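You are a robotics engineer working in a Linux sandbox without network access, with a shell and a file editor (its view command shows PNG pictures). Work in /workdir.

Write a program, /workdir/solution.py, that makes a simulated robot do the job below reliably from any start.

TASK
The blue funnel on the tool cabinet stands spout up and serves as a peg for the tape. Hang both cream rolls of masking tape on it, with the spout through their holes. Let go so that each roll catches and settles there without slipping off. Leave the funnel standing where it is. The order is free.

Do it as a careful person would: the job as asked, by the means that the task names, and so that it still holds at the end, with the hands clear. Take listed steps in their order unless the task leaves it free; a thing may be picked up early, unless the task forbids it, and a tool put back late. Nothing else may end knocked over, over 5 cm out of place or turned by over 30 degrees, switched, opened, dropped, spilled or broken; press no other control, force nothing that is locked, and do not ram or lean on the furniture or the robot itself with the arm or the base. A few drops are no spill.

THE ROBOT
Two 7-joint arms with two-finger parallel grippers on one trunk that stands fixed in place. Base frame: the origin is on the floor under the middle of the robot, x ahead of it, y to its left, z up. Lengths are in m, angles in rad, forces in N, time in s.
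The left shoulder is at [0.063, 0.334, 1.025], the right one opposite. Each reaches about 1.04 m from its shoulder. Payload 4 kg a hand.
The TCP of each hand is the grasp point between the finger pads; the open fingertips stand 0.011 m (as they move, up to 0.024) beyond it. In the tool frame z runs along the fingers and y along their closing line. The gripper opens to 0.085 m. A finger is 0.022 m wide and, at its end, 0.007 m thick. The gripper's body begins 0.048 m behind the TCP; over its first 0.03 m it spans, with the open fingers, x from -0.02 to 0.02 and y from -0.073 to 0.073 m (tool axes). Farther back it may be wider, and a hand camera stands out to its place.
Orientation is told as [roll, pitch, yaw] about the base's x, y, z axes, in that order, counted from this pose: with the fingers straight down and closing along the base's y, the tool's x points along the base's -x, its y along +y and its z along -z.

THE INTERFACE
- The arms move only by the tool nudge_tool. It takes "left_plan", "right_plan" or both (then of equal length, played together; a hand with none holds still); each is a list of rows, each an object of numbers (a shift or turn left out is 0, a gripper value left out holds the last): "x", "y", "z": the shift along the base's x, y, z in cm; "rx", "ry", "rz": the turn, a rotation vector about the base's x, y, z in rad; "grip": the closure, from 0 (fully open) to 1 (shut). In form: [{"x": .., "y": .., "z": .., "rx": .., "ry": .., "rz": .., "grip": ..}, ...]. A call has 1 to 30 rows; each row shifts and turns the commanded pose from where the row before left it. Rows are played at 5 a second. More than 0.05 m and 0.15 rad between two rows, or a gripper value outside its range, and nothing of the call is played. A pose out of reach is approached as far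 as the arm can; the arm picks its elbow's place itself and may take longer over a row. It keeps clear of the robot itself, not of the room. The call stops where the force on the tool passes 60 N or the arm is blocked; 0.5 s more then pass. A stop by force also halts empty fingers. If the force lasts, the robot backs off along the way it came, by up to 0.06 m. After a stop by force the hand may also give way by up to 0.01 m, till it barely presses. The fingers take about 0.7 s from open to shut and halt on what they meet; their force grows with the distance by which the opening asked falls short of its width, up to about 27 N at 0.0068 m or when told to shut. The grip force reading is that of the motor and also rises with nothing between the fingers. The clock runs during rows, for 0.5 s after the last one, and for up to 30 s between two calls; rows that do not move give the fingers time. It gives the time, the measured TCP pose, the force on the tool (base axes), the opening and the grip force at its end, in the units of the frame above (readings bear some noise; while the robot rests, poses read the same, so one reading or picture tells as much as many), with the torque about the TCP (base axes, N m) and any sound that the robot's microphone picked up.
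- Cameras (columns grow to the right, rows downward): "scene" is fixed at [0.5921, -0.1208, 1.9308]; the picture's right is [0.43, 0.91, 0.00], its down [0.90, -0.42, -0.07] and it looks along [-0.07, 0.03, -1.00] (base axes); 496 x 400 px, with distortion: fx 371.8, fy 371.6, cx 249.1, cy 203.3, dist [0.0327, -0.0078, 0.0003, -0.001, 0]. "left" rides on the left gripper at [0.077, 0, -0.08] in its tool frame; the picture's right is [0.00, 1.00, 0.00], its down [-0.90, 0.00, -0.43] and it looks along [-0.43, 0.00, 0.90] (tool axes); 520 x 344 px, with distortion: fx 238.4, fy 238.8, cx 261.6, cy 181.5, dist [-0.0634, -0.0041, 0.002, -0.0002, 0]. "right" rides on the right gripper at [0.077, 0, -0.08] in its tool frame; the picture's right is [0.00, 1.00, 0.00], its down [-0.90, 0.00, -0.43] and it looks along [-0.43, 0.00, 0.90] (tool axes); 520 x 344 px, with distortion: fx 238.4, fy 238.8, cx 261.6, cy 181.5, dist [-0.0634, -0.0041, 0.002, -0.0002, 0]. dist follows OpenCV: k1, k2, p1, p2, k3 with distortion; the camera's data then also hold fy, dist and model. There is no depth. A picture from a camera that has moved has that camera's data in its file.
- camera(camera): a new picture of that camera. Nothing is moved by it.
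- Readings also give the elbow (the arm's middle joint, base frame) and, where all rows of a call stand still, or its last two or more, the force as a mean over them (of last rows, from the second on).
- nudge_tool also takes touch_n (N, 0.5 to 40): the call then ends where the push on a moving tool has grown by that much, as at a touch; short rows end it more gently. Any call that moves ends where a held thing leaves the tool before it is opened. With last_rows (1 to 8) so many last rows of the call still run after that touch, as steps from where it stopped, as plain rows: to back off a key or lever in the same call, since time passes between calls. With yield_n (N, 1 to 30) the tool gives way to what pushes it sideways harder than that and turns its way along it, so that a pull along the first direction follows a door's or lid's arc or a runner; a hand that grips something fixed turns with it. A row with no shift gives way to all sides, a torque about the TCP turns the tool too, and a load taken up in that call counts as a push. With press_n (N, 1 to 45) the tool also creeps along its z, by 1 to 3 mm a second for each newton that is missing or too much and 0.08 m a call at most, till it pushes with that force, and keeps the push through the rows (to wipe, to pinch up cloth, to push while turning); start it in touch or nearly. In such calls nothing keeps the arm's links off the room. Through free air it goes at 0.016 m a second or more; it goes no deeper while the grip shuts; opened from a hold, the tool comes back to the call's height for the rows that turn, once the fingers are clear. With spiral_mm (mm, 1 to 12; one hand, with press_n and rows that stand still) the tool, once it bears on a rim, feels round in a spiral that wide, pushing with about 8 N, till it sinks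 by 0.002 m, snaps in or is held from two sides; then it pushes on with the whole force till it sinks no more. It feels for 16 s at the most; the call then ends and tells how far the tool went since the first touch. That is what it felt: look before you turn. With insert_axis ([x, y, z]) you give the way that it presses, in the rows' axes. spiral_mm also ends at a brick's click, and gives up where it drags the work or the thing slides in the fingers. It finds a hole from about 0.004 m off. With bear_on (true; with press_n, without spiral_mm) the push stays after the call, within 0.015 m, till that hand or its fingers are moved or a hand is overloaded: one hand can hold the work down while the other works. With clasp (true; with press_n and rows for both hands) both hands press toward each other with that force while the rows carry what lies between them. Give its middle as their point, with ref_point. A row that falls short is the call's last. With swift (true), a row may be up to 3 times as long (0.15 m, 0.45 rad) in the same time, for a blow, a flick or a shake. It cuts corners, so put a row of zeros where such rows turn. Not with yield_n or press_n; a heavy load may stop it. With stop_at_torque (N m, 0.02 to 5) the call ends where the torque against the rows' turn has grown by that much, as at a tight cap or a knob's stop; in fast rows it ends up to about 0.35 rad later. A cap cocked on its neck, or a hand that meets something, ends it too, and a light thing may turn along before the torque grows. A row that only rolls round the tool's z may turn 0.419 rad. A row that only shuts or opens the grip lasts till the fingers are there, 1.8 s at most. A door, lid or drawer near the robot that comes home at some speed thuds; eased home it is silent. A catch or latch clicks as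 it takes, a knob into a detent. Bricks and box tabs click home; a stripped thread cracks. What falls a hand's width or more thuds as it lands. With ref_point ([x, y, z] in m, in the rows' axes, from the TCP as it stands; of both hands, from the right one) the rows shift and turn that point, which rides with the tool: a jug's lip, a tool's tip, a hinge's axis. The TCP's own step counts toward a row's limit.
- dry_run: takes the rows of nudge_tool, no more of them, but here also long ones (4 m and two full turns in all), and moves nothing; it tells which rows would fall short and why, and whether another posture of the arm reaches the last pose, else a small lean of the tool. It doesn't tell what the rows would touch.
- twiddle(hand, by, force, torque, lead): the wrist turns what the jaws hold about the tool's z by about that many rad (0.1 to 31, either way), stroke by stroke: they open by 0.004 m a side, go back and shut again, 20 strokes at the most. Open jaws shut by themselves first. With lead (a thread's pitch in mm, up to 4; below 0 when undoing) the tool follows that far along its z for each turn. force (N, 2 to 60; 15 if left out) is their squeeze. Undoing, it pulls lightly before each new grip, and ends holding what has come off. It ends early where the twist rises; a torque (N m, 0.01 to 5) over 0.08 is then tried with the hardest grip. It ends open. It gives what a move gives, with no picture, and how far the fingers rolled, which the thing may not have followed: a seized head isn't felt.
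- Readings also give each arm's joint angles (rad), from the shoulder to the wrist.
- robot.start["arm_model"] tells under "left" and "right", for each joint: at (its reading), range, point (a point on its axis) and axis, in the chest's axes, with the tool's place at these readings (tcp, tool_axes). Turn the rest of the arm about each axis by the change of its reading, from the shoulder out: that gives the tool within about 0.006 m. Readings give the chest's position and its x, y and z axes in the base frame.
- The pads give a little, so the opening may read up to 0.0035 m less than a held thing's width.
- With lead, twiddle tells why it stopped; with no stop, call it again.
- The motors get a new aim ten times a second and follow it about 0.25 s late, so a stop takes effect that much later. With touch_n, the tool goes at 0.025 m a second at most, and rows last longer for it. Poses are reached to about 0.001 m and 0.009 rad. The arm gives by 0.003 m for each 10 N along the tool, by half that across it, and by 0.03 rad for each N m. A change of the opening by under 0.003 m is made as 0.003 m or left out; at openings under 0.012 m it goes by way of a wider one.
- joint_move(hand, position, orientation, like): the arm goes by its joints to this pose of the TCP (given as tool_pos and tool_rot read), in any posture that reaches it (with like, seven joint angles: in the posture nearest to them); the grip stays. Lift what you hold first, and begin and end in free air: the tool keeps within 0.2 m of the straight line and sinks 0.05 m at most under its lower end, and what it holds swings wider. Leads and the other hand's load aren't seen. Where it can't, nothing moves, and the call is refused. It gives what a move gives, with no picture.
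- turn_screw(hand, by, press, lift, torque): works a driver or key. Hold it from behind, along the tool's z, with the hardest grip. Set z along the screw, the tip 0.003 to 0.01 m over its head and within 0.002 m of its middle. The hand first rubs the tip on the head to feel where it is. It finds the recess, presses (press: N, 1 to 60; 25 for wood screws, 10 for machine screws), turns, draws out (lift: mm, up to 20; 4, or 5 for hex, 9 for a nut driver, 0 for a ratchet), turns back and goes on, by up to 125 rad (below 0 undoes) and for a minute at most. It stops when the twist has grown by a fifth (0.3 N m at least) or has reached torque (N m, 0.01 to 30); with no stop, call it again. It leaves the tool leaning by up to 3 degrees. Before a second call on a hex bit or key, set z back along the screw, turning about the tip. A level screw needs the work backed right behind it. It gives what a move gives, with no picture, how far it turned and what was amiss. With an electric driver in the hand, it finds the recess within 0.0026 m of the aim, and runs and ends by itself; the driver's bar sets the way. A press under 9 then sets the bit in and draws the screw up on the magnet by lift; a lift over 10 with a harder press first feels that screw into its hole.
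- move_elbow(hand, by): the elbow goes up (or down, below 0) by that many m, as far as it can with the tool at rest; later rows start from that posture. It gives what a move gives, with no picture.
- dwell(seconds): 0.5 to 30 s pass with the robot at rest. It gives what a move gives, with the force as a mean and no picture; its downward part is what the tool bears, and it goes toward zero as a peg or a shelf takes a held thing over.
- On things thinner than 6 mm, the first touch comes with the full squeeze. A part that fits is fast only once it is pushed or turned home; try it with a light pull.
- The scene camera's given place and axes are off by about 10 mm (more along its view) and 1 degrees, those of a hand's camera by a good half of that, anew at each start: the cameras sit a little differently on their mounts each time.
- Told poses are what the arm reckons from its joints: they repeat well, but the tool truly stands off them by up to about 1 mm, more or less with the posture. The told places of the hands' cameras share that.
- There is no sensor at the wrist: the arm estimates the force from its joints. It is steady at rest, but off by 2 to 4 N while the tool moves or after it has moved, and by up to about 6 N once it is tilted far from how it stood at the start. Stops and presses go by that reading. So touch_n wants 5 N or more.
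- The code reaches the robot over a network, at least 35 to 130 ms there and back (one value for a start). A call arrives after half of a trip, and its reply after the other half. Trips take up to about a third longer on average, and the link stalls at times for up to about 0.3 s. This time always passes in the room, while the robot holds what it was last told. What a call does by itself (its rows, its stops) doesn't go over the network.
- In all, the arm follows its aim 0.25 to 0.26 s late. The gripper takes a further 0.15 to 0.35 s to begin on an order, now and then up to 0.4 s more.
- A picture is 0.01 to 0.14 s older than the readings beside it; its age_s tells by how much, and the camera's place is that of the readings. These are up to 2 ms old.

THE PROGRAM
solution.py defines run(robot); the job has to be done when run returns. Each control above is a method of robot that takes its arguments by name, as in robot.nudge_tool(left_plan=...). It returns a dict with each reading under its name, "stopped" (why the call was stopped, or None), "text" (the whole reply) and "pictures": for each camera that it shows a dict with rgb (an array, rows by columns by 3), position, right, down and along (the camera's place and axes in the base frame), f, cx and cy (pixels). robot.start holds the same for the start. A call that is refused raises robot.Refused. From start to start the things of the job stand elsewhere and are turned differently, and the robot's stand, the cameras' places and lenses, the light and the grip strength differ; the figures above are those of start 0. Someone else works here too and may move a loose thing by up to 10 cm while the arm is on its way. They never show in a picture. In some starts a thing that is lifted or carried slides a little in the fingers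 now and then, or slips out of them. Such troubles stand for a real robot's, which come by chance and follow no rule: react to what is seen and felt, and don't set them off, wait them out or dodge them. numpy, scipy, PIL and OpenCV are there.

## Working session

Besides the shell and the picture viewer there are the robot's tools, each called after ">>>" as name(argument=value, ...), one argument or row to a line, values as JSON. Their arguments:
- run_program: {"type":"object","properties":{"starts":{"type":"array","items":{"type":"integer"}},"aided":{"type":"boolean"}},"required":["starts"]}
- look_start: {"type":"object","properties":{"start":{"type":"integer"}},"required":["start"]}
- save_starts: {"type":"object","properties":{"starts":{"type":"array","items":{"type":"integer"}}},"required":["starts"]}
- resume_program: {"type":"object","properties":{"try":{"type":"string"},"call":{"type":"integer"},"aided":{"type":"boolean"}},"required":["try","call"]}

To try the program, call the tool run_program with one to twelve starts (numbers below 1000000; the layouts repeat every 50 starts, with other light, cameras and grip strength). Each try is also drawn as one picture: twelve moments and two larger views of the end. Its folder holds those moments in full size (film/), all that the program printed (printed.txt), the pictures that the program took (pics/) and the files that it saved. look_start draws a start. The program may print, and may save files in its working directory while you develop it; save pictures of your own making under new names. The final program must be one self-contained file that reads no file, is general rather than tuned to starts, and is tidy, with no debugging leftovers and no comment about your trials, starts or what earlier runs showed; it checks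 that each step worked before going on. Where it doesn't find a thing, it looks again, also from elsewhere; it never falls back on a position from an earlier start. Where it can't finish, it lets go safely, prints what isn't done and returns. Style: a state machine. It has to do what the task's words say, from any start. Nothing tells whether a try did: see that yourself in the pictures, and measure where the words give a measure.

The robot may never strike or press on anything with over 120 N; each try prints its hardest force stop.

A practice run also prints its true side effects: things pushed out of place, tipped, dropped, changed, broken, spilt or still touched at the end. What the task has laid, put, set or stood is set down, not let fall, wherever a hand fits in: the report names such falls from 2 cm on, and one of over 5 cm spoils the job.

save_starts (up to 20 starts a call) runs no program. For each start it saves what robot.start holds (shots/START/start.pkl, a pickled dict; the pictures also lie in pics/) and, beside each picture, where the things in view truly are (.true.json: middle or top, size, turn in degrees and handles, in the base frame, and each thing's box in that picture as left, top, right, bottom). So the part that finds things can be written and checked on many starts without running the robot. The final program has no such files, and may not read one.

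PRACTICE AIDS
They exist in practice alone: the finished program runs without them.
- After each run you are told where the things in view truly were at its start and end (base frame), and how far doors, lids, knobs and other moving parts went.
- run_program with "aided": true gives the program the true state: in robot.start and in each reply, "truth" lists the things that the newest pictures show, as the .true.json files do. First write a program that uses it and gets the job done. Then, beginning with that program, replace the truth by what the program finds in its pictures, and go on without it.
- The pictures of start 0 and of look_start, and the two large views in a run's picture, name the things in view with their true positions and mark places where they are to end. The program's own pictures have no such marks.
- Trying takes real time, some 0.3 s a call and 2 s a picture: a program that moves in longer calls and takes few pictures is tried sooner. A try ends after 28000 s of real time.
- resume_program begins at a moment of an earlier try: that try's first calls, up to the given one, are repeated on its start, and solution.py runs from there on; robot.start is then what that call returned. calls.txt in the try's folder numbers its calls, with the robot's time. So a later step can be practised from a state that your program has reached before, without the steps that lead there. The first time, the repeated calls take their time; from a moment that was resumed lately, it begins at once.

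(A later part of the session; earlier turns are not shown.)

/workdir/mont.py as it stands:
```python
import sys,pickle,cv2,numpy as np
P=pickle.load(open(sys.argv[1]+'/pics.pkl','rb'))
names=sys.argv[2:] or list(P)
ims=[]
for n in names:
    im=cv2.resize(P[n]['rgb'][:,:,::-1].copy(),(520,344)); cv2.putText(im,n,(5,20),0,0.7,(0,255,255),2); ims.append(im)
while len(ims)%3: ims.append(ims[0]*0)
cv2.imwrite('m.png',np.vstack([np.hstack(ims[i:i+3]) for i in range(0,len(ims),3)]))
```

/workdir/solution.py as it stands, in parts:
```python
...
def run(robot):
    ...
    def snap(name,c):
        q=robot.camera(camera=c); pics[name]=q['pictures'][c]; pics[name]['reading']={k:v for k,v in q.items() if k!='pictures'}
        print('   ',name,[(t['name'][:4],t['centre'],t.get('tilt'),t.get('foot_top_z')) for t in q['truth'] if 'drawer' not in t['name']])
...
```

```bash
cd /workdir; grep -v "^right_\|^chest\|^left_[je]" runs/005_start6/printed.txt | sed 's/, (.tape.*//; s/q \[[^]]*\]//' | cut -c1-220 | head -95; echo ======;  grep -A1 "^touch" runs/005_start7/printed.txt | sed 's/, (.tape.*//; s/q \[[^]]*\]//' | cut -c1-200; grep "0lift\|0carry\|0low\|0rel\|0up" runs/005_start7/printed.txt | cut -c1-200; python3 mont.py runs/005_start6 0grip 0sight0.2 0sight0.15 0carry 0low 0insp 1sight0.2 1sight0.15 1carry 1lower 1low 1insp
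```

```text
park 2.7 [0.2801, 0.42, 1.2493] F [0.8, 1.1, -1.0] w 0.0853 0.0  None []
park 4.0 [0.36, -0.2499, 1.2495] F [-0.8, 0.2, -0.3] w 0.0853 0.1  None []
turn 7.8 [0.3599, -0.249, 1.2496] F [-1.0, 0.9, -0.3] w 0.0853 0.0  None []
over 9.7 [0.5062, -0.1306, 1.1566] F [-0.4, 0.1, 1.4] w 0.0504 0.0  None []
hover 11.1 [0.5062, -0.1297, 1.0353] F [-0.8, 0.7, 1.2] w 0.0504 0.0  None []
still 12.8 [0.5063, -0.13, 1.0358] F [-0.8, 0.9, 1.2] w 0.05 0.0  None []
    h [('mask', [0.591, -0.109, 0.972], 0, [0.96, 0.985]), ('funn', [0.711, -0.126, 1.022], 0, [0.96, 1.085]), ('mask', [0.516, 0.2, 0.972], 0, [0.96, 0.985])
hover 14.2 [0.5652, -0.0705, 1.0354] F [0.1, 0.2, 1.9] w 0.0504 0.1  None []
down 16.3 [0.5651, -0.0701, 1.0003] F [-1.1, -0.1, 0.9] w 0.0504 0.0  None []
touch 0.001 5 expect 0.9851 21.4 [0.5654, -0.0707, 0.9831] F [-2.0, -0.3, 2.3] w 0.0504 0.1  stopped in row 22 (right hand): the force on the tool changed by as much as was asked; the commanded pose now lies on the row's
time_s: 21.4
left_tool_pos: [0.2799, 0.42, 1.2494]
left_tool_rot: [0.0, 0.0, 0.0]
left_contact_force: [0.6, 0.7, -0.7]
left_moment: [-0.16, 0.02, -0.13]
left_gripper_width: 0.0853
left_gripper_force: 0.0
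right joints allow a turn about the tool's z of: [4.189, -4.363]
stopped in row 22 (right hand): the force on the tool changed by as much as was asked; the commanded pose now lies on the row's line, as far along as the tool got
still 22.4 [0.5654, -0.0707, 0.9831] F [-2.1, -0.3, 2.0] w 0.0504 0.2  None []
down 23.8 [0.5646, -0.0713, 0.9995] F [-0.6, -0.2, 0.8] w 0.0504 0.0  None []
touch 0.002 6 expect 0.9851 26.8 [0.5647, -0.0708, 0.9829] F [-1.1, -0.7, 2.4] w 0.0504 0.2  stopped in row 12 (right hand): the force on the tool changed by as much as was asked; the commanded pose now lies on the row's
still 27.8 [0.5648, -0.0708, 0.9829] F [-1.1, -0.8, 2.0] w 0.0504 0.3  None []
down 29.2 [0.5646, -0.0708, 1.0002] F [-0.3, -0.2, 1.0] w 0.0504 0.1  None []
touch 0.004 6 expect 0.9851 31.1 [0.5648, -0.0707, 0.9829] F [-1.3, -0.3, 2.4] w 0.0504 0.9  stopped in row 7 (right hand): the force on the tool changed by as much as was asked; the commanded pose now lies on the row's 
still 32.1 [0.5648, -0.0707, 0.9829] F [-0.7, -0.1, 1.8] w 0.0504 0.1  None []
down 33.5 [0.5647, -0.071, 0.9997] F [-0.1, -0.7, 1.0] w 0.0504 0.1  None []
touch 0.001 8 expect 0.9851 38.8 [0.5647, -0.071, 0.9829] F [-0.6, 0.4, 1.7] w 0.0504 0.3  stopped in row 24 (right hand): the force on the tool changed by as much as was asked; the commanded pose now lies on the row's l
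still 39.8 [0.5648, -0.071, 0.9829] F [-0.4, 0.4, 1.4] w 0.0504 0.2  None []
up 41.2 [0.5648, -0.0706, 0.9964] F [-0.8, -0.8, 1.5] w 0.0504 0.1  None []
still 42.2 [0.5648, -0.0705, 0.9963] F [-0.7, -0.9, 1.6] w 0.0504 0.1  None []
grip 43.6 [0.5645, -0.0707, 0.996] F [-0.6, 0.2, 1.4] w 0.0199 32.9  None []
    0grip [('mask', [0.59, -0.11, 0.973], 0, [0.96, 0.986]), ('funn', [0.711, -0.126, 1.022], 0, [0.96, 1.085]), ('mask', [0.516, 0.2, 0.972], 0, [0.96, 0.985])
lift 45.1 [0.5655, -0.0703, 1.0259] F [-1.3, 0.0, -0.7] w 0.0199 32.8  None []
    0lift [('mask', [0.592, -0.109, 1.004], 1, [0.99, 1.017]), ('funn', [0.711, -0.126, 1.022], 0, [0.96, 1.085]), ('mask', [0.516, 0.2, 0.972], 0, [0.96, 0.985])
lift2 46.6 [0.5642, -0.0708, 1.1409] F [-1.0, -1.1, -1.4] w 0.0199 33.4  None []
sight 48.2 [0.5061, -0.1425, 1.1411] F [-0.8, -0.3, 0.9] w 0.0199 33.2  None []
still 49.0 [0.5064, -0.1421, 1.1408] F [-0.7, -0.3, 0.8] w 0.0199 32.9  None []
    0sight0.2 [('mask', [0.529, -0.183, 1.118], 1, [1.105, 1.132]), ('funn', [0.711, -0.126, 1.022], 0, [0.96, 1.085]), ('mask', [0.516, 0.2, 0.972], 0, [0.96, 0.985])
sight 50.0 [0.5555, -0.1261, 1.1416] F [0.9, -0.4, 0.6] w 0.0199 32.9  None []
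still 50.8 [0.554, -0.1262, 1.1413] F [0.4, -0.5, 0.8] w 0.0199 32.6  None []
    0sight0.15 [('mask', [0.577, -0.167, 1.119], 1, [1.105, 1.132]), ('funn', [0.711, -0.126, 1.022], 0, [0.96, 1.085]), ('mask', [0.516, 0.2, 0.972], 0, [0.96, 0.985])
carry 52.5 [0.6967, -0.0798, 1.1415] F [-1.1, 0.3, -0.4] w 0.0199 32.4  None []
still 53.3 [0.6967, -0.0798, 1.1412] F [-0.6, 0.4, -0.6] w 0.0199 32.5  None []
    0carry [('mask', [0.72, -0.121, 1.118], 1, [1.105, 1.132]), ('funn', [0.711, -0.126, 1.022], 0, [0.96, 1.085]), ('mask', [0.516, 0.2, 0.972], 0, [0.96, 0.985])
lower 55.7 [0.6968, -0.0805, 1.0585] F [-1.0, -0.7, 0.7] w 0.0199 32.4  None []
still 56.5 [0.6968, -0.0804, 1.0589] F [-0.9, -0.7, 0.5] w 0.0199 32.7  None []
    0lower [('mask', [0.719, -0.121, 1.036], 1, [1.022, 1.05]), ('funn', [0.711, -0.126, 1.022], 0, [0.96, 1.085]), ('mask', [0.516, 0.2, 0.972], 0, [0.96, 0.985])
lower 58.8 [0.6974, -0.079, 1.0353] F [0.3, -0.4, 0.1] w 0.0199 32.4  None []
still 59.6 [0.6974, -0.079, 1.0349] F [0.2, -0.3, 0.1] w 0.0199 33.2  None []
    0low [('mask', [0.72, -0.12, 1.013], 1, [0.999, 1.027]), ('funn', [0.711, -0.126, 1.022], 0, [0.96, 1.085]), ('mask', [0.516, 0.2, 0.972], 0, [0.96, 0.985])
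grip 60.9 [0.6974, -0.0789, 1.0351] F [0.3, -0.8, 1.0] w 0.026 0.1  None []
    0rel [('mask', [0.72, -0.122, 1.007], 3, [0.99, 1.024]), ('funn', [0.711, -0.126, 1.022], 0, [0.96, 1.085]), ('mask', [0.516, 0.2, 0.972], 0, [0.96, 0.985])
up 63.2 [0.6964, -0.0792, 1.0685] F [-0.5, -0.9, 1.0] w 0.026 0.1  None []
    0up [('mask', [0.72, -0.122, 1.007], 3, [0.99, 1.024]), ('funn', [0.711, -0.126, 1.022], 0, [0.96, 1.085]), ('mask', [0.516, 0.2, 0.972], 0, [0.96, 0.985])
up2 64.5 [0.6959, -0.08, 1.1408] F [-0.6, -1.3, 0.1] w 0.026 0.0  None []
insp 66.3 [0.602, -0.1112, 1.1412] F [-0.5, -0.4, 1.4] w 0.0853 0.1  None []
still 67.1 [0.6021, -0.1112, 1.141] F [-0.5, -0.4, 1.3] w 0.0853 0.1  None []
    0insp [('mask', [0.72, -0.122, 1.007], 3, [0.99, 1.024]), ('funn', [0.711, -0.126, 1.022], 0, [0.96, 1.085]), ('mask', [0.516, 0.2, 0.972], 0, [0.96, 0.985])
over 70.3 [0.4765, 0.2222, 1.1563] F [-0.6, -0.4, 1.0] w 0.0504 0.0  None []
hover 72.5 [0.4744, 0.2237, 1.0367] F [-0.8, -0.7, 1.4] w 0.0504 0.1  None []
still 74.2 [0.4743, 0.2236, 1.0367] F [-0.8, -0.7, 1.4] w 0.0504 0.0  None []
    h [('mask', [0.72, -0.122, 1.007], 3, [0.99, 1.024]), ('funn', [0.711, -0.126, 1.022], 0, [0.96, 1.085]), ('mask', [0.516, 0.2, 0.972], 0, [0.96, 0.985])]
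hover 75.1 [0.4757, 0.2224, 1.0356] F [-0.9, 0.0, 1.3] w 0.0504 0.1  None []
down 77.3 [0.4753, 0.2227, 1.0] F [-0.3, -0.3, 1.1] w 0.0504 0.1  None []
touch 0.0012 6 expect 0.9851 81.8 [0.4761, 0.2223, 0.9828] F [0.0, -0.3, 2.7] w 0.0504 0.1  stopped in row 19 (right hand): the force on the tool changed by as much as was asked; the commanded pose now lies on the row's 
still 82.8 [0.476, 0.2224, 0.9828] F [-0.2, -0.6, 2.1] w 0.0504 0.0  None []
up 84.3 [0.475, 0.2221, 0.9964] F [-0.5, 0.6, 0.3] w 0.0504 0.0  None []
still 85.2 [0.4749, 0.2222, 0.9959] F [-0.5, 0.5, 0.3] w 0.0504 0.0  None []
grip 87.1 [0.475, 0.2223, 0.996] F [0.3, 0.4, 0.8] w 0.0191 32.5  None []
    1grip [('mask', [0.72, -0.122, 1.007], 3, [0.99, 1.024]), ('funn', [0.711, -0.126, 1.022], 0, [0.96, 1.085]), ('mask', [0.515, 0.198, 0.973], 0, [0.96, 0.986])]
lift 88.8 [0.4752, 0.223, 1.0266] F [-0.3, -0.2, -0.4] w 0.0191 32.6  None []
    1lift [('mask', [0.72, -0.122, 1.007], 3, [0.99, 1.024]), ('funn', [0.711, -0.126, 1.022], 0, [0.96, 1.085]), ('mask', [0.515, 0.199, 1.003], 0, [0.99, 1.016])]
lift2 90.4 [0.4761, 0.2224, 1.14] F [-1.7, -1.1, 0.0] w 0.0191 32.6  None []
sight 93.7 [0.5055, -0.1419, 1.1417] F [-0.6, -0.4, -0.1] w 0.0191 31.9  None []
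still 94.5 [0.5054, -0.1414, 1.1415] F [-0.9, -0.4, -0.1] w 0.0191 33.4  None []
    1sight0.2 [('mask', [0.72, -0.122, 1.007], 3, [0.99, 1.024]), ('funn', [0.711, -0.126, 1.022], 0, [0.96, 1.085]), ('mask', [0.527, -0.183, 1.118], 0, [1.106, 1.131])
sight 96.3 [0.5533, -0.1269, 1.1411] F [-0.9, -0.2, 0.2] w 0.0191 33.0  None []
still 97.1 [0.5534, -0.127, 1.1411] F [-0.8, -0.2, 0.2] w 0.0191 32.7  None []
    1sight0.15 [('mask', [0.72, -0.122, 1.007], 3, [0.99, 1.024]), ('funn', [0.711, -0.126, 1.022], 0, [0.96, 1.085]), ('mask', [0.575, -0.168, 1.118], 1, [1.105, 1.131])
carry 99.0 [0.6977, -0.08, 1.1415] F [-0.9, -0.3, 1.1] w 0.0191 32.4  None []
still 99.8 [0.6972, -0.0801, 1.1413] F [-0.5, -0.3, -0.3] w 0.0191 33.3  None []
    1carry [('mask', [0.72, -0.122, 1.007], 3, [0.99, 1.024]), ('funn', [0.711, -0.126, 1.022], 0, [0.96, 1.085]), ('mask', [0.719, -0.122, 1.118], 0, [1.105, 1.131])
lower 101.7 [0.696, -0.0793, 1.0835] F [-1.0, -1.5, -0.1] w 0.0191 33.0  None []
still 102.5 [0.6962, -0.0796, 1.0841] F [-0.9, -1.5, -0.2] w 0.0191 33.1  None []
    1lower [('mask', [0.72, -0.122, 1.007], 3, [0.99, 1.024]), ('funn', [0.711, -0.126, 1.022], 0, [0.96, 1.085]), ('mask', [0.718, -0.121, 1.061], 0, [1.048, 1.074])
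lower 105.2 [0.697, -0.08, 1.0559] F [0.2, -1.3, 0.3] w 0.0191 33.0  None []
still 106.0 [0.6971, -0.0801, 1.056] F [0.3, -1.4, -0.1] w 0.0191 33.3  None []
    1low [('mask', [0.72, -0.121, 1.007], 1, [0.993, 1.02]), ('funn', [0.711, -0.126, 1.022], 0, [0.96, 1.085]), ('mask', [0.719, -0.121, 1.033], 0, [1.02, 1.046])
grip 107.2 [0.6963, -0.08, 1.0564] F [-1.1, -0.8, 0.9] w 0.0265 0.2  None []
    1rel [('mask', [0.72, -0.121, 1.007], 1, [0.993, 1.02]), ('funn', [0.711, -0.126, 1.022], 0, [0.96, 1.085]), ('mask', [0.718, -0.121, 1.032], 1, [1.018, 1.045])
up 109.5 [0.6961, -0.0801, 1.0928] F [0.1, -1.1, 1.5] w 0.0265 0.2  None []
    1up [('mask', [0.72, -0.121, 1.007], 1, [0.993, 1.02]), ('funn', [0.711, -0.126, 1.022], 0, [0.96, 1.085]), ('mask', [0.718, -0.121, 1.032], 1, [1.018, 1.045])
up2 110.7 [0.6967, -0.0801, 1.1406] F [-0.9, 0.2, 1.7] w 0.0265 0.0  None []
insp 112.8 [0.6022, -0.1106, 1.1411] F [0.2, -0.2, 2.1] w 0.0853 0.0  None []
======
touch 0.001 5 expect 0.9851 21.8 [0.7177, 0.0575, 0.9832] F [1.2, 1.2, -0.2] w 0.0504 0.1  stopped in row 23 (left hand): the force on the tool changed by as much as was asked; the commanded pose now 
time_s: 21.8
--
touch 0.002 6 expect 0.9851 27.0 [0.7185, 0.0575, 0.9833] F [1.4, 1.4, 0.9] w 0.0504 0.2  stopped in row 12 (left hand): the force on the tool changed by as much as was asked; the commanded pose now l
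still 28.0 [0.7186, 0.0574, 0.9833] F [1.5, 1.4, 0.6] w 0.0504 0.4  None []
--
touch 0.004 6 expect 0.9851 31.1 [0.718, 0.0578, 0.9832] F [2.4, 0.4, -1.1] w 0.0504 0.4  stopped in row 6 (left hand): the force on the tool changed by as much as was asked; the commanded pose now li
still 32.1 [0.7181, 0.0578, 0.9832] F [2.4, 0.4, -1.3] w 0.0504 0.2  None []
--
touch 0.001 8 expect 0.9851 38.5 [0.7178, 0.0577, 0.9834] F [2.6, -0.6, -0.3] w 0.0504 0.1  stopped in row 23 (left hand): the force on the tool changed by as much as was asked; the commanded pose now
still 39.5 [0.7178, 0.0577, 0.9834] F [2.5, -0.5, -0.6] w 0.0504 0.4  None []
--
touch 0.0012 6 expect 0.9851 76.4 [0.5944, 0.2612, 0.9933] F [0.7, 0.8, 0.7] w 0.0504 0.4  stopped in row 11 (left hand): the force on the tool changed by as much as was asked; the commanded pose now 
still 77.3 [0.5945, 0.2613, 0.9934] F [1.3, -1.0, -0.7] w 0.0504 0.1  None []
    0lift [('mask', [0.705, 0.012, 1.004], 1, [0.991, 1.017]), ('funn', [0.793, 0.15, 1.022], 0, [0.96, 1.085]), ('mask', [0.594, 0.215, 0.972], 0, [0.96, 0.985]), ('tape', [0.879, -0.02, 0.993], 1, [
    0carry [('mask', [0.801, 0.154, 1.119], 0, [1.106, 1.131]), ('funn', [0.793, 0.15, 1.022], 0, [0.96, 1.085]), ('mask', [0.594, 0.215, 0.972], 0, [0.96, 0.985]), ('tape', [0.879, -0.02, 0.993], 1, 
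    0lower [('mask', [0.801, 0.154, 1.036], 0, [1.023, 1.049]), ('funn', [0.793, 0.15, 1.022], 0, [0.96, 1.085]), ('mask', [0.594, 0.215, 0.972], 0, [0.96, 0.985]), ('tape', [0.879, -0.02, 0.993], 1, 
    0low [('mask', [0.801, 0.154, 1.014], 1, [1.001, 1.027]), ('funn', [0.793, 0.15, 1.022], 0, [0.96, 1.085]), ('mask', [0.594, 0.215, 0.972], 0, [0.96, 0.985]), ('tape', [0.879, -0.02, 0.993], 1, [0
    0rel [('mask', [0.8, 0.153, 1.005], 3, [0.99, 1.02]), ('funn', [0.792, 0.15, 1.022], 0, [0.96, 1.085]), ('mask', [0.594, 0.215, 0.972], 0, [0.96, 0.985]), ('tape', [0.879, -0.02, 0.993], 1, [0.96,
    0up [('mask', [0.8, 0.153, 1.005], 3, [0.99, 1.02]), ('funn', [0.792, 0.15, 1.022], 0, [0.96, 1.085]), ('mask', [0.594, 0.215, 0.972], 0, [0.96, 0.985]), ('tape', [0.879, -0.02, 0.993], 1, [0.96, 
```

View /workdir/m.png

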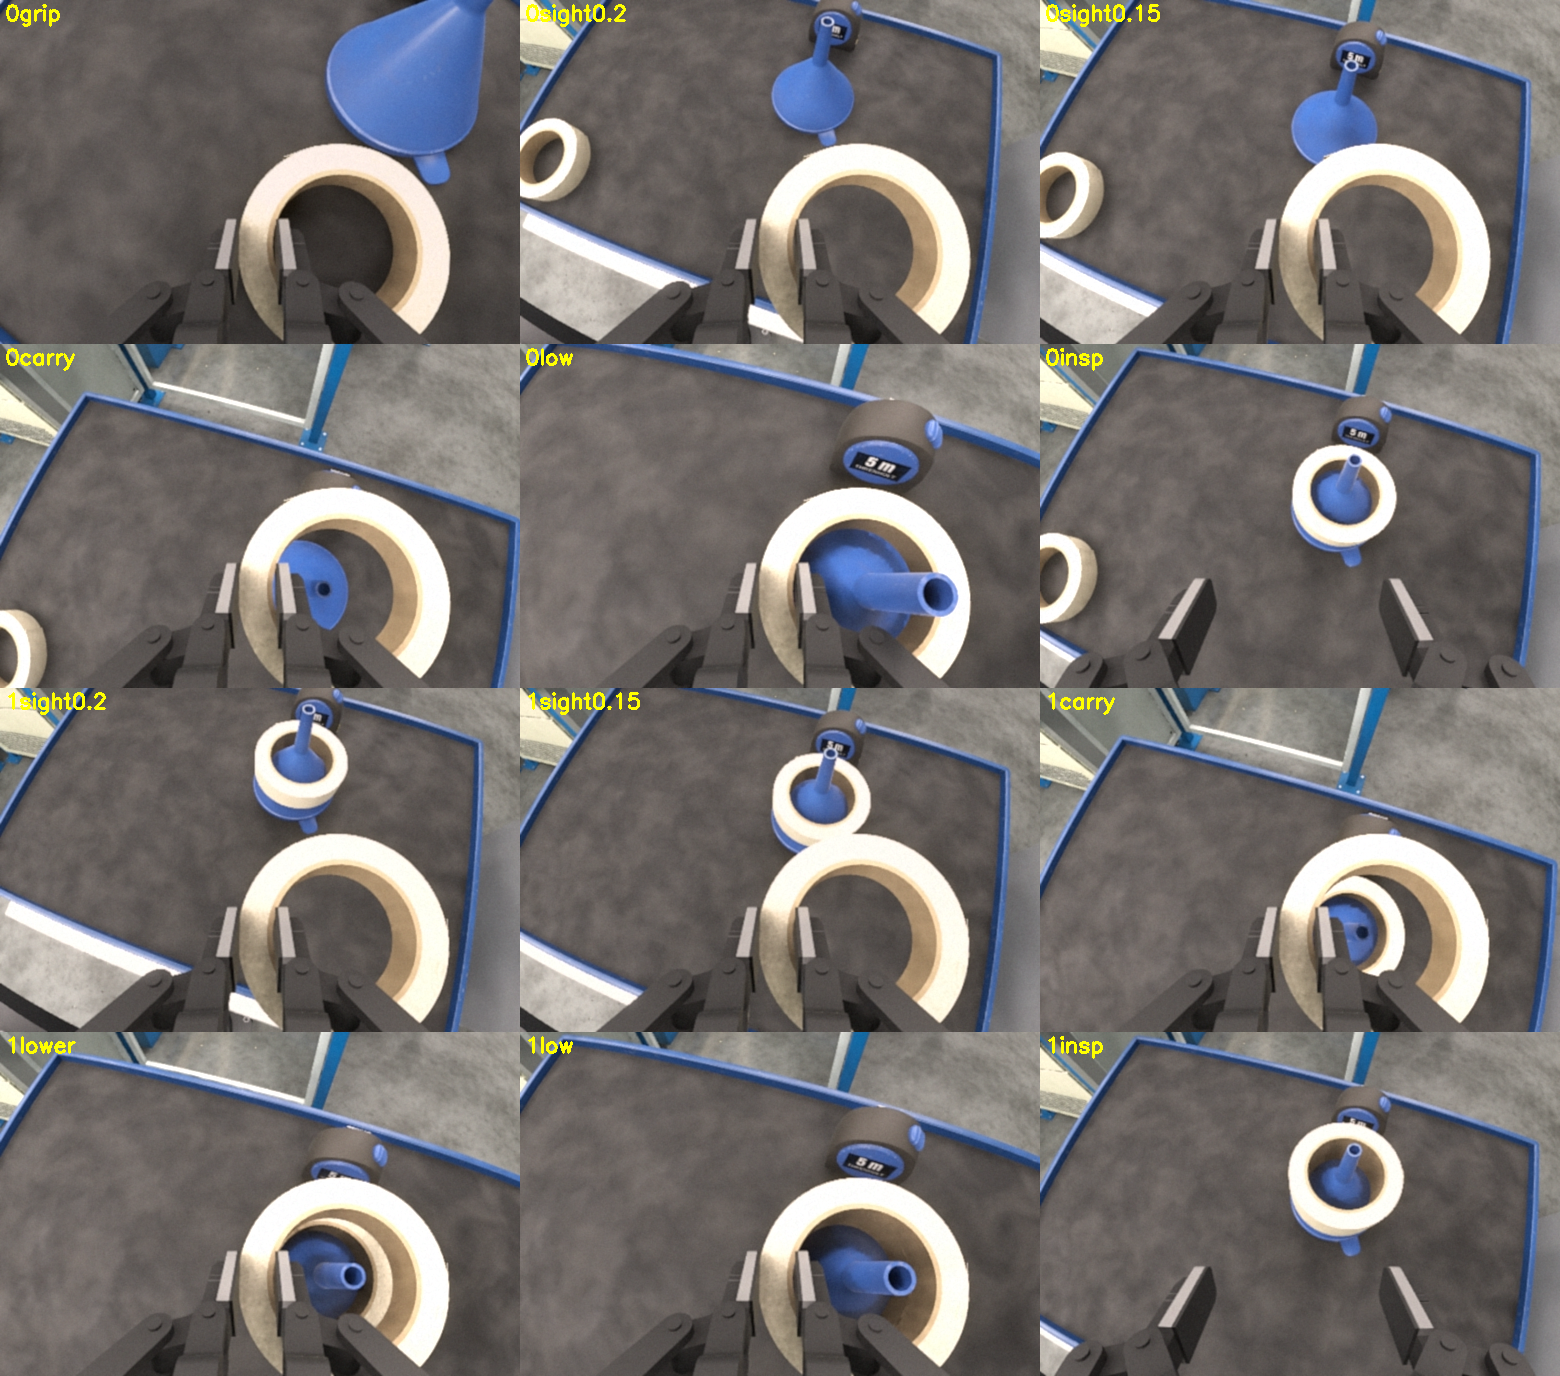

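```bash
cd /workdir; python3 -c "
import pickle
print({(tuple(s['left_tool_rot']),tuple(s['right_tool_rot'])) for s in (pickle.load(open(f'shots/{i}/start.pkl','rb')) for i in range(30))})
print([(s['left_joint angles'][6],s['right_joint angles'][6],s['arm_model']['left']['axis'][6][2],s['arm_model']['right']['axis'][6][2]) for s in (pickle.load(open(f'shots/{i}/start.pkl','rb')) for i in range(30))])
"
cat > dev/p1_head.py <<'EOF'
"""Hang both rolls of masking tape on the spout of the upturned funnel.

A roll is wider than the gripper, so it is pinched by its wall, one finger in the hole. The hand
tilts back along the wall, which keeps its body off the spout and its camera above the roll. The
held roll and the funnel are measured in the same picture, so the camera's mounting error cancels.
Lengths are in m, angles in rad, places in the base frame unless said otherwise.
"""
from dataclasses import dataclass
from enum import Enum, auto
from itertools import product

import cv2
import numpy as np
from scipy.ndimage import map_coordinates, maximum_filter
from scipy.spatial.transform import Rotation

UP = np.array([0.0, 0.0, 1.0])

# The things.
ROLLS = 2
ROLL_OUTER, ROLL_CORE, ROLL_HOLE, ROLL_WIDTH = 0.056, 0.041, 0.038, 0.025
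FUNNEL_BASE, FUNNEL_NECK, SPOUT_RADIUS = 0.0575, 0.009, 0.007
CONE_HEIGHT, FUNNEL_HEIGHT = 0.070, 0.125
SEAT = 0.032                  # height above the funnel's base at which the cone fills a roll's hole
MAT = 0.96                    # height of the tool cabinet's top
RIM_HEIGHT, CLUTTER_HEIGHT = 0.012, 0.07

# The hand.
MAX_OPENING = 0.085
FINGER_REACH, FINGER_WIDTH = 0.0235, 0.022
HAND_BOXES = np.array([       # opposite corners, tool frame
    [[-0.011, -0.042, -0.020], [0.011, 0.042, 0.021]],      # fingers
    [[-0.020, -0.070, -0.110], [0.020, 0.070, -0.020]],     # linkage
    [[-0.047, -0.047, -0.360], [0.047, 0.047, -0.080]],     # body and wrist
    [[0.030, -0.030, -0.130], [0.105, 0.030, -0.060]]])     # camera
SIDES = {"left": 1, "right": -1}

# The way of working.
GRIP_DEPTH = 0.015            # how far the fingertips reach down the roll's wall
GRIP_AHEAD, GRIP_ASIDE = 0.008, 0.0465                      # the roll's middle, from the TCP
STRADDLE = 0.062              # opening with which the fingers go down round the wall
HOVER = 0.035                 # height above the grip for the last look
TRAVEL = MAT + FUNNEL_HEIGHT + 0.03                         # height of a carried roll's middle
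SIGHTING, INSPECTION = 0.18, 0.10                           # how far short of the funnel to look at it
TOUCH = 7.0                   # push (N) that ends a guarded move
TILTS = (0.6, 0.7, 0.8, 0.9, 1.0)
TURNS = np.linspace(-1.0, 1.0, 11)                          # headings, off the line from the shoulder
MAX_SETBACKS = 10

EOF
cat > dev/p2_vision.py <<'EOF'

# ---------------------------------------------------------------------------------- geometry

def unit(v):
    return v / np.linalg.norm(v, axis=-1, keepdims=True)


def angle_between(a, b):
    return float(np.arccos(np.clip(unit(a) @ unit(b), -1.0, 1.0)))


def swing(a, b):
    """The smallest rotation that takes direction a to direction b."""
    axis = np.cross(a, b)
    return Rotation.from_rotvec(axis * angle_between(a, b) / max(np.linalg.norm(axis), 1e-9)).as_matrix()


def forward(heading):
    return np.array([np.cos(heading), np.sin(heading), 0.0])


def spokes(count):
    """Level unit vectors, evenly spread round a circle."""
    angles = np.linspace(0.0, 2 * np.pi, count, endpoint=False)
    return np.stack([np.cos(angles), np.sin(angles), np.zeros(count)], axis=1)


def level_distance(a, b):
    return np.linalg.norm((a - b)[..., :2], axis=-1)


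def at_height(point, height):
    return np.array([point[0], point[1], height])


@dataclass(eq=False)
class Roll:
    centre: np.ndarray
    normal: np.ndarray
    support: float = 0.0      # share of its outline that the picture confirms

    @property
    def lean(self):
        return angle_between(self.normal, UP)

    @property
    def half_height(self):
        return ROLL_WIDTH / 2 * np.cos(self.lean) + ROLL_OUTER * np.sin(self.lean)


# ------------------------------------------------------------------------------------ vision

LIGHT, WARMTH, BLUE, LOG_LIGHT, BLUE_SHARE = range(5)
PLAN_STEP = 0.003
PLAN_X, PLAN_Y = np.arange(0.28, 1.08, PLAN_STEP), np.arange(-0.56, 0.56, PLAN_STEP)


class View:
    """A picture with its camera; rise corrects the camera's told height."""

    def __init__(self, picture, rise=0.0):
        self.origin = np.asarray(picture["position"], float) + rise * UP
        self.axes = np.array([picture[k] for k in ("right", "down", "along")], float)
        self.focal = np.array([picture["f"], picture.get("fy", picture["f"])], float)
        self.middle = np.array([picture["cx"], picture["cy"]], float)
        self.dist = np.asarray(picture.get("dist", np.zeros(5)), float)
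        rgb = cv2.GaussianBlur(np.asarray(picture["rgb"], np.float32), (0, 0), 0.7)
        red, blue = rgb[..., 0], rgb[..., 2]
        self.layers = [red / 150, np.maximum(red - blue, -20) / 60, np.maximum(blue - red, 0) / 120,
                       np.log(red + 25), (blue - red) / (blue + 25)]

    def project(self, points):
        """Pixels of points; those far outside the lens's field land off the picture."""
        local = (points - self.origin) @ self.axes.T
        depth = np.maximum(local[..., 2], 1e-3)
        x, y = local[..., 0] / depth, local[..., 1] / depth
        r2 = np.minimum(x * x + y * y, 3.0)
        k1, k2, p1, p2, k3 = self.dist
        gain = 1 + r2 * (k1 + r2 * (k2 + r2 * k3))
        u = x * gain + 2 * p1 * x * y + p2 * (r2 + 2 * x * x)
        v = y * gain + 2 * p2 * x * y + p1 * (r2 + 2 * y * y)
        return np.stack([u, v], axis=-1) * self.focal + self.middle

    def sample(self, layer, pixels):
        """The layer's values at these pixels, NaN off the picture."""
        return map_coordinates(self.layers[layer], [pixels[..., 1], pixels[..., 0]], order=1, cval=np.nan)

    def is_blue(self, points):
        return self.sample(BLUE_SHARE, self.project(points)) > 0.28

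    def pixel_size(self, point):
        return max(float((point - self.origin) @ self.axes[2]), 0.05) / self.focal[0]

    def is_close(self, point):
        """Whether a roll's card core is more than a blur there."""
        return self.pixel_size(point) * self.focal[0] < 0.36


def plan_grid(height):
    """Points that cover the level plane before the robot."""
    x, y = np.meshgrid(PLAN_X, PLAN_Y, indexing="ij")
    return np.stack([x, y, np.full_like(x, height)], axis=-1)


def peaks(grid, score, least, count):
    """The grid's points at the highest local peaks of the score."""
    where = (score > least) & (score == maximum_filter(score, 21))
    return grid[where][np.argsort(-score[where])[:count]]


def circle_edge(centre, radial, normal, radius, falls, layer):
    """Edge samples on a circle: points, tangents, the way in which the layer falls, the layer."""
    return centre + radius * radial, np.cross(normal, radial), falls * radial, np.full(len(radial), layer)


def roll_outline(view, centre, normal):
    """The edges of a roll that face the camera: outside, hole and, from near, the card core."""
    radial = spokes(72) @ swing(UP, normal).T
    top, bottom = centre + normal * ROLL_WIDTH / 2, centre - normal * ROLL_WIDTH / 2
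    toward = radial @ (view.origin - top)
    low_rim = bottom + ROLL_HOLE * radial
    sight = view.origin - low_rim
    through = low_rim + sight * (ROLL_WIDTH / (sight @ normal))[:, None]
    inner_wall = np.linalg.norm(through - top, axis=1) < ROLL_HOLE
    hole_layer = WARMTH if view.is_close(centre) else LIGHT
    edges = [circle_edge(top, radial[toward <= ROLL_OUTER], normal, ROLL_OUTER, 1, LIGHT),
             circle_edge(bottom, radial[toward > ROLL_OUTER], normal, ROLL_OUTER, 1, LIGHT),
             circle_edge(top, radial[toward >= ROLL_HOLE], normal, ROLL_HOLE, -1, hole_layer),
             circle_edge(bottom, radial[inner_wall], normal, ROLL_HOLE, -1, hole_layer)]
    if view.is_close(centre):
        edges.append(circle_edge(top, radial, normal, ROLL_CORE, 1, WARMTH))
    return edges


def funnel_outline(view, foot, normal):
    """The edges of the upright funnel: its base and the flanks of its cone and spout."""
    offset = view.origin - foot
    away, bearing = max(np.hypot(*offset[:2]), 1e-6), np.arctan2(offset[1], offset[0])
    slope = (FUNNEL_BASE - FUNNEL_NECK) / CONE_HEIGHT
    radial = spokes(72)
    radial = radial[radial @ offset > FUNNEL_BASE - slope * offset[2]]
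    edges = [circle_edge(foot + 0.002 * UP, radial, normal, FUNNEL_BASE, 1, BLUE)]
    for radius, taper, heights in ((FUNNEL_BASE, slope, np.linspace(0.01, 0.064, 10)),
                                   (SPOUT_RADIUS, 0.0, np.linspace(0.08, 0.12, 6))):
        grazing = (radius - taper * offset[2]) / away
        if abs(grazing) < 0.9:
            for out in (forward(bearing + np.arccos(grazing)), forward(bearing - np.arccos(grazing))):
                each = np.ones((len(heights), 1))
                edges.append((foot + np.outer(radius - taper * heights, out) + np.outer(heights, UP),
                              each * (UP - taper * out), each * (out + taper * UP), np.full(len(heights), BLUE)))
    return edges


def find_edges(view, pixels, normals, layers, reach):
    """How far along each normal a clear fall of its layer lies (px), NaN where there is none."""
    steps = np.arange(-reach - 1.5, reach + 1.6, 0.5)
    sideways = normals[:, ::-1] * [1, -1]
    lines = (pixels[:, None, None] + np.array([-1, 0, 1])[:, None, None] * sideways[:, None, None]
             + steps[:, None] * normals[:, None, None])
    profile = np.empty(lines.shape[:3])
    for layer in np.unique(layers):
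        profile[layers == layer] = view.sample(layer, lines[layers == layer])
    fall = np.nan_to_num((profile[..., :-4] - profile[..., 4:]).mean(axis=1))
    askew = np.abs(profile[:, 0] - profile[:, 2])[:, 3:-3]
    before, here, after = fall[:, :-2], fall[:, 1:-1], fall[:, 2:]
    peak = (here > 0.08) & (here >= before) & (here > after) & (askew < 0.6 * here)
    merit = peak * np.clip(here, 0, 0.4) * np.exp(-0.5 * (steps[3:-3] / reach) ** 2)
    rows, best = np.arange(len(pixels)), merit.argmax(axis=1)
    a, b, c = before[rows, best], here[rows, best], after[rows, best]
    shift = steps[3:-3][best] + 0.25 * (a - c) / np.minimum(a - 2 * b + c, -1e-6)
    return np.where(peak[rows, best], shift, np.nan)


def fit_outline(view, outline, centre, normal, reach, rise=1e-4, lean=1e-4):
    """Slides an outline onto the edges within reach of it; gives centre, normal and support.

    rise and lean are how far its height and its normal may be off at the outset.
    """
    leeway = np.array([0.03, 0.03, rise, lean, lean, 0.3])     # the last: px by which blur moves edges
    state, support = np.zeros(6), 0.0

    def pose():
        return centre + state[:3], Rotation.from_rotvec([state[3], state[4], 0]).apply(normal)

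    for span in np.maximum(reach / view.pixel_size(centre) * np.array([1, 1, 0.7, 0.5, 0.35, 0.25, 0, 0]), 2.5):
        points, tangents, falls, layers = map(np.concatenate, zip(*outline(view, *pose())))
        pixels = view.project(points)

        def flow(motion):
            return (view.project(points + 1e-4 * motion) - pixels) / 1e-4

        normals = unit(flow(tangents)[:, ::-1] * [1, -1] + 1e-9)
        normals *= np.sign(np.sum(normals * flow(falls), axis=1))[:, None]
        miss = find_edges(view, pixels, normals, layers, np.ceil(span)) - state[5]
        found = np.isfinite(miss)
        support = float(np.sum(np.abs(miss[found]) < 1.2) / len(miss))
        if found.sum() < 12:
            break
        motions = list(np.eye(3)) + [np.cross(axis, points - pose()[0]) for axis in np.eye(3)[:2]]
        slopes = [np.sum(flow(motion) * normals, axis=1) for motion in motions] + [np.ones(len(points))]
        jacobian, miss, step = np.stack(slopes, axis=1)[found], miss[found], np.zeros(6)
        for _ in range(4):
            weight = 1 / (1 + ((miss - jacobian @ step) / (0.4 * span)) ** 2) ** 2
            step = np.linalg.solve(jacobian.T @ (jacobian * weight[:, None]) + np.diag(leeway ** -2.0),
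                                   jacobian.T @ (weight * miss) - state / leeway ** 2)
        state += step
    return (*pose(), support)


def fit_roll(view, guess):
    """The roll's pose near the guess. From afar only its place on the level plane can be told."""
    if view.is_close(guess.centre):
        return Roll(*fit_outline(view, roll_outline, guess.centre, guess.normal, 0.012, rise=0.02, lean=0.1))
    return Roll(*fit_outline(view, roll_outline, guess.centre, guess.normal, 0.012))


def ring_spots(view, height):
    """Places on a level plane with a light ring of a roll's size round a dark hole."""
    grid = plan_grid(height)
    margin = int(0.08 / PLAN_STEP)
    light = np.pad(view.sample(LOG_LIGHT, view.project(grid)), margin, constant_values=np.nan)

    def shifted(offset):
        i, j = margin + np.round(offset[:2] / PLAN_STEP).astype(int)
        return light[i:i + grid.shape[0], j:j + grid.shape[1]]

    contrast = [shifted(0.048 * s) - np.maximum(shifted(0.018 * s), shifted(0.076 * s)) for s in spokes(20)]
    score = np.clip(np.nan_to_num(contrast) / 0.45, 0, 1).mean(axis=0).astype(np.float32)
    return peaks(grid, cv2.GaussianBlur(score, (0, 0), 1.5), 0.3, 3)


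def find_rolls(view):
    """The rolls in the picture, on the mat or at the funnel's height, the clearest first."""
    fits = [fit_roll(view, Roll(spot - ROLL_WIDTH / 2 * UP, UP))
            for underside in (0.0, SEAT, SEAT + ROLL_WIDTH)
            for spot in ring_spots(view, MAT + underside + ROLL_WIDTH)]
    rolls = []
    for roll in sorted(fits, key=lambda r: -r.support):
        if roll.support > 0.38 and all(level_distance(roll.centre, r.centre) > 0.045 for r in rolls):
            rolls.append(roll)
    return rolls


def is_hung(view, roll):
    """Whether the roll is off the mat, with the funnel filling its hole."""
    hole = roll.centre + ROLL_WIDTH / 2 * roll.normal + np.vstack([0.008 * spokes(8), 0.018 * spokes(16)])
    off_mat = roll.centre[2] - roll.half_height > MAT + 0.012 or not view.is_close(roll.centre)
    return off_mat and view.is_blue(hole).mean() > 0.4


def find_funnel(view):
    """The middle of the bare funnel's base, or None."""
    grid = plan_grid(MAT)
    blue = cv2.morphologyEx(view.is_blue(grid).astype(np.uint8), cv2.MORPH_CLOSE, np.ones((5, 5)))
    depth = cv2.distanceTransform(blue, cv2.DIST_L2, 5) * PLAN_STEP
    fits = [fit_outline(view, funnel_outline, spot, UP, 0.025) for spot in peaks(grid, depth, 0.028, 6)]
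    foot, _, support = max(fits, key=lambda fit: fit[2], default=(None, None, 0.0))
    return foot if support > 0.45 else None


def find_obstacles(view, peg):
    """Points on the other blue things: the cabinet's long low rim, and small things that stand on it."""
    grid = plan_grid(MAT + RIM_HEIGHT)
    blue = view.is_blue(grid) & (level_distance(grid, peg) > FUNNEL_BASE + 0.025)
    count, labels, stats, _ = cv2.connectedComponentsWithStats(blue.astype(np.uint8))
    rim, clutter = [np.empty((0, 3))], [np.empty((0, 3))]
    for label in range(1, count):
        points = grid[labels == label]
        if max(stats[label, 2:4]) * PLAN_STEP > 0.1:
            rim.append(points[::5])
        elif len(points) > 5:
            column = np.vstack([0.02 * spokes(6) + at_height(points.mean(axis=0), MAT + share * CLUTTER_HEIGHT)
                                for share in (0.3, 0.65, 1.0)])
            clutter.append(column)
    return np.vstack(rim), np.vstack(clutter)

EOF
cat > dev/p3_plan.py <<'EOF'

# ---------------------------------------------------------------------------------- planning

def hand_axes(heading, tilt):
    """The tool's axes with the fingers pointing down and ahead, and the camera on top."""
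    x = np.cos(tilt) * forward(heading) + np.sin(tilt) * UP
    z = np.sin(tilt) * forward(heading) - np.cos(tilt) * UP
    return np.stack([x, np.cross(z, x), z], axis=1)


@dataclass(frozen=True)
class Grip:
    """A way to hold a roll: by which hand, how tilted, and on which side of the hand the hole lies."""
    hand: str
    tilt: float
    side: int

    def pose(self, roll, heading):
        """The TCP's place and axes when it holds the roll so."""
        tips_below = FINGER_REACH * np.cos(self.tilt) + FINGER_WIDTH / 2 * np.sin(self.tilt)
        offset = (-GRIP_AHEAD * forward(heading) - self.side * GRIP_ASIDE * forward(heading + np.pi / 2)
                  + (ROLL_WIDTH / 2 - GRIP_DEPTH + tips_below) * UP)
        lean = swing(UP, roll.normal)
        return roll.centre + lean @ offset, lean @ hand_axes(heading, self.tilt)


@dataclass
class Plan:
    cost: float
    roll: Roll
    grip: Grip
    pick_heading: float
    place_heading: float
    stopover: np.ndarray = None     # where to set the roll down for the other hand, if it can't be hung


def excess(value, scale):
    return (max(value, 0.0) / scale) ** 2


def hand_gap(place, axes, points):
    """The least distance between the hand and the points."""
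    if not len(points):
        return np.inf
    local = ((points - place) @ axes)[:, None]
    outside = np.maximum(np.maximum(HAND_BOXES[:, 0] - local, local - HAND_BOXES[:, 1]), 0)
    return float(np.linalg.norm(outside, axis=2).min())


def roll_points(roll):
    return roll.centre + (ROLL_OUTER * spokes(24) + ROLL_WIDTH / 2 * UP) @ swing(UP, roll.normal).T


def funnel_points(peg, loaded):
    heights = np.linspace(0.005, FUNNEL_HEIGHT, 9)
    radii = np.interp(heights, [0, CONE_HEIGHT], [FUNNEL_BASE, FUNNEL_NECK])
    if loaded:
        radii[heights < SEAT + 1.5 * ROLL_WIDTH] = ROLL_OUTER
    return np.vstack([peg + radius * spokes(16) + height * UP for radius, height in zip(radii, heights)])


class ArmShape:
    """The arm's shoulder and link lengths, to judge how easy a pose is with the elbow up."""

    def __init__(self, start, hand):
        model = start["arm_model"][hand]
        shoulder, elbow, wrist = np.array(model["point"])[[1, 3, 5]]
        self.shoulder = np.array(start["chest position"]) + shoulder @ np.array(start["chest axes"])
        self.upper, self.fore = np.linalg.norm(elbow - shoulder), np.linalg.norm(wrist - elbow)
        self.hand = np.linalg.norm(np.array(model["tcp"]) - wrist)

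    def bearing(self, point):
        return float(np.arctan2(*(point - self.shoulder)[1::-1]))

    def strain(self, place, axes):
        """Zero for an easy pose, more near full stretch or a straight wrist, infinite out of reach."""
        wrist = place - self.hand * axes[:, 2] - self.shoulder
        span, out = np.linalg.norm(wrist), np.hypot(*wrist[:2])
        spare = self.upper + self.fore - span
        if spare < 0.015 or span < 0.27:
            return np.inf
        pitch = np.arctan2(out, wrist[2]) + np.arccos(
            (span ** 2 + self.fore ** 2 - self.upper ** 2) / (2 * span * self.fore))
        ahead = at_height(wrist, 0.0) / out
        bend = angle_between(np.sin(pitch) * ahead + np.cos(pitch) * UP, axes[:, 2])
        bend_down = (np.cos(pitch) * ahead - np.sin(pitch) * UP) @ axes[:, 2]
        return (excess(0.06 - spare, 0.025) + excess(0.4 - bend, 0.15) + excess(0.15 - bend_down, 0.12)
                + excess(0.22 - out, 0.06))


class Planner:
    """Chooses the hand, the grip and the headings that keep the arm easy and the hand clear."""

    def __init__(self, shapes, world):
        self.shapes, self.world = shapes, world

    def crowding(self, place, axes, things):
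        corners = place + np.array([c for box in HAND_BOXES for c in product(*box.T)]) @ axes.T
        gap = hand_gap(place, axes, things)
        if gap < 0.002 or corners[:, 2].min() < MAT + 0.003:
            return np.inf
        return excess(0.045 - gap, 0.008) + excess(0.015 - hand_gap(place, axes, self.world.rim), 0.008)

    def best_heading(self, grip, roll, things, stand_off=0.0):
        """Cost and heading for holding the roll where it is, above that, and stand_off short of that."""
        shape, best = self.shapes[grip.hand], (np.inf, 0.0)
        for turn in sorted(TURNS, key=abs):
            heading = shape.bearing(roll.centre) + turn
            place, axes = grip.pose(roll, heading)
            above = place + (TRAVEL - roll.centre[2]) * UP
            cost = excess(abs(turn), 0.6) + max(
                shape.strain(p, axes) for p in (place, above, above - stand_off * forward(heading)))
            if cost < best[0]:
                best = min(best, (cost + self.crowding(place, axes, things), heading))
        return best

    def transfer(self, roll, stopover=None, hands=SIDES):
        """The best plan to bring the roll to the funnel, or to the stopover, with one hand."""
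        world = self.world
        others = np.vstack([world.clutter] + [roll_points(r) for r in world.loose if r is not roll])
        everything = np.vstack([others, funnel_points(world.peg, world.top is not None)])
        plans = []
        for grip in (Grip(*choice) for choice in product(hands, TILTS, (1, -1))):
            if stopover is None:
                goal = Roll(world.peg + (SEAT + ROLL_WIDTH / 2 + 0.008) * UP, UP)
                place_cost, place_heading = self.best_heading(grip, goal, others, SIGHTING)
            else:
                place_cost, place_heading = self.best_heading(grip, Roll(stopover, UP), everything)
            pick_cost, pick_heading = self.best_heading(grip, roll, everything)
            cost = pick_cost + place_cost + excess(abs(grip.tilt - 0.7), 0.15)
            plans.append(Plan(cost, roll, grip, pick_heading, place_heading, stopover))
        return min(plans, key=lambda plan: plan.cost)

    def relay(self, roll):
        """The best plan to set the roll down on the way, where the other hand can take it on."""
        world = self.world
        taken = np.vstack([world.rim, world.clutter, funnel_points(world.peg, False)]
                          + [roll_points(r) for r in world.loose if r is not roll])
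        best = Plan(np.inf, roll, None, 0.0, 0.0)
        for share, nearer in product((0.3, 0.45, 0.6), (0.08, 0.0)):
            spot = at_height(roll.centre + share * (world.peg - roll.centre), MAT + ROLL_WIDTH / 2)
            spot -= nearer * unit(at_height(spot, 0.0))
            if level_distance(taken, spot).min() > ROLL_OUTER + 0.03:
                plan = self.transfer(roll, spot)
                if plan.cost < best.cost:
                    plan.cost += self.transfer(Roll(spot, UP)).cost
                    best = min(best, plan, key=lambda p: p.cost)
        return best

    def choose(self, rolls):
        """The best plan for one of these rolls, or None."""
        for way in (self.transfer, self.relay):
            plan = min(map(way, rolls), key=lambda p: p.cost)
            if np.isfinite(plan.cost):
                return plan
        return None

    def lookout(self):
        """The grip and heading with which the funnel is easiest to look at."""
        goal = Roll(at_height(self.world.peg, TRAVEL), UP)
        grips = [Grip(hand, 0.7, 1) for hand in SIDES]
        hand = min(SIDES, key=lambda h: abs(level_distance(self.shapes[h].shoulder, goal.centre) - 0.7))
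        return Grip(hand, 0.7, 1), self.shapes[hand].bearing(goal.centre)

EOF
cat > dev/p4_job.py <<'EOF'

# ------------------------------------------------------------------------------------ moving

class Setback(Exception):
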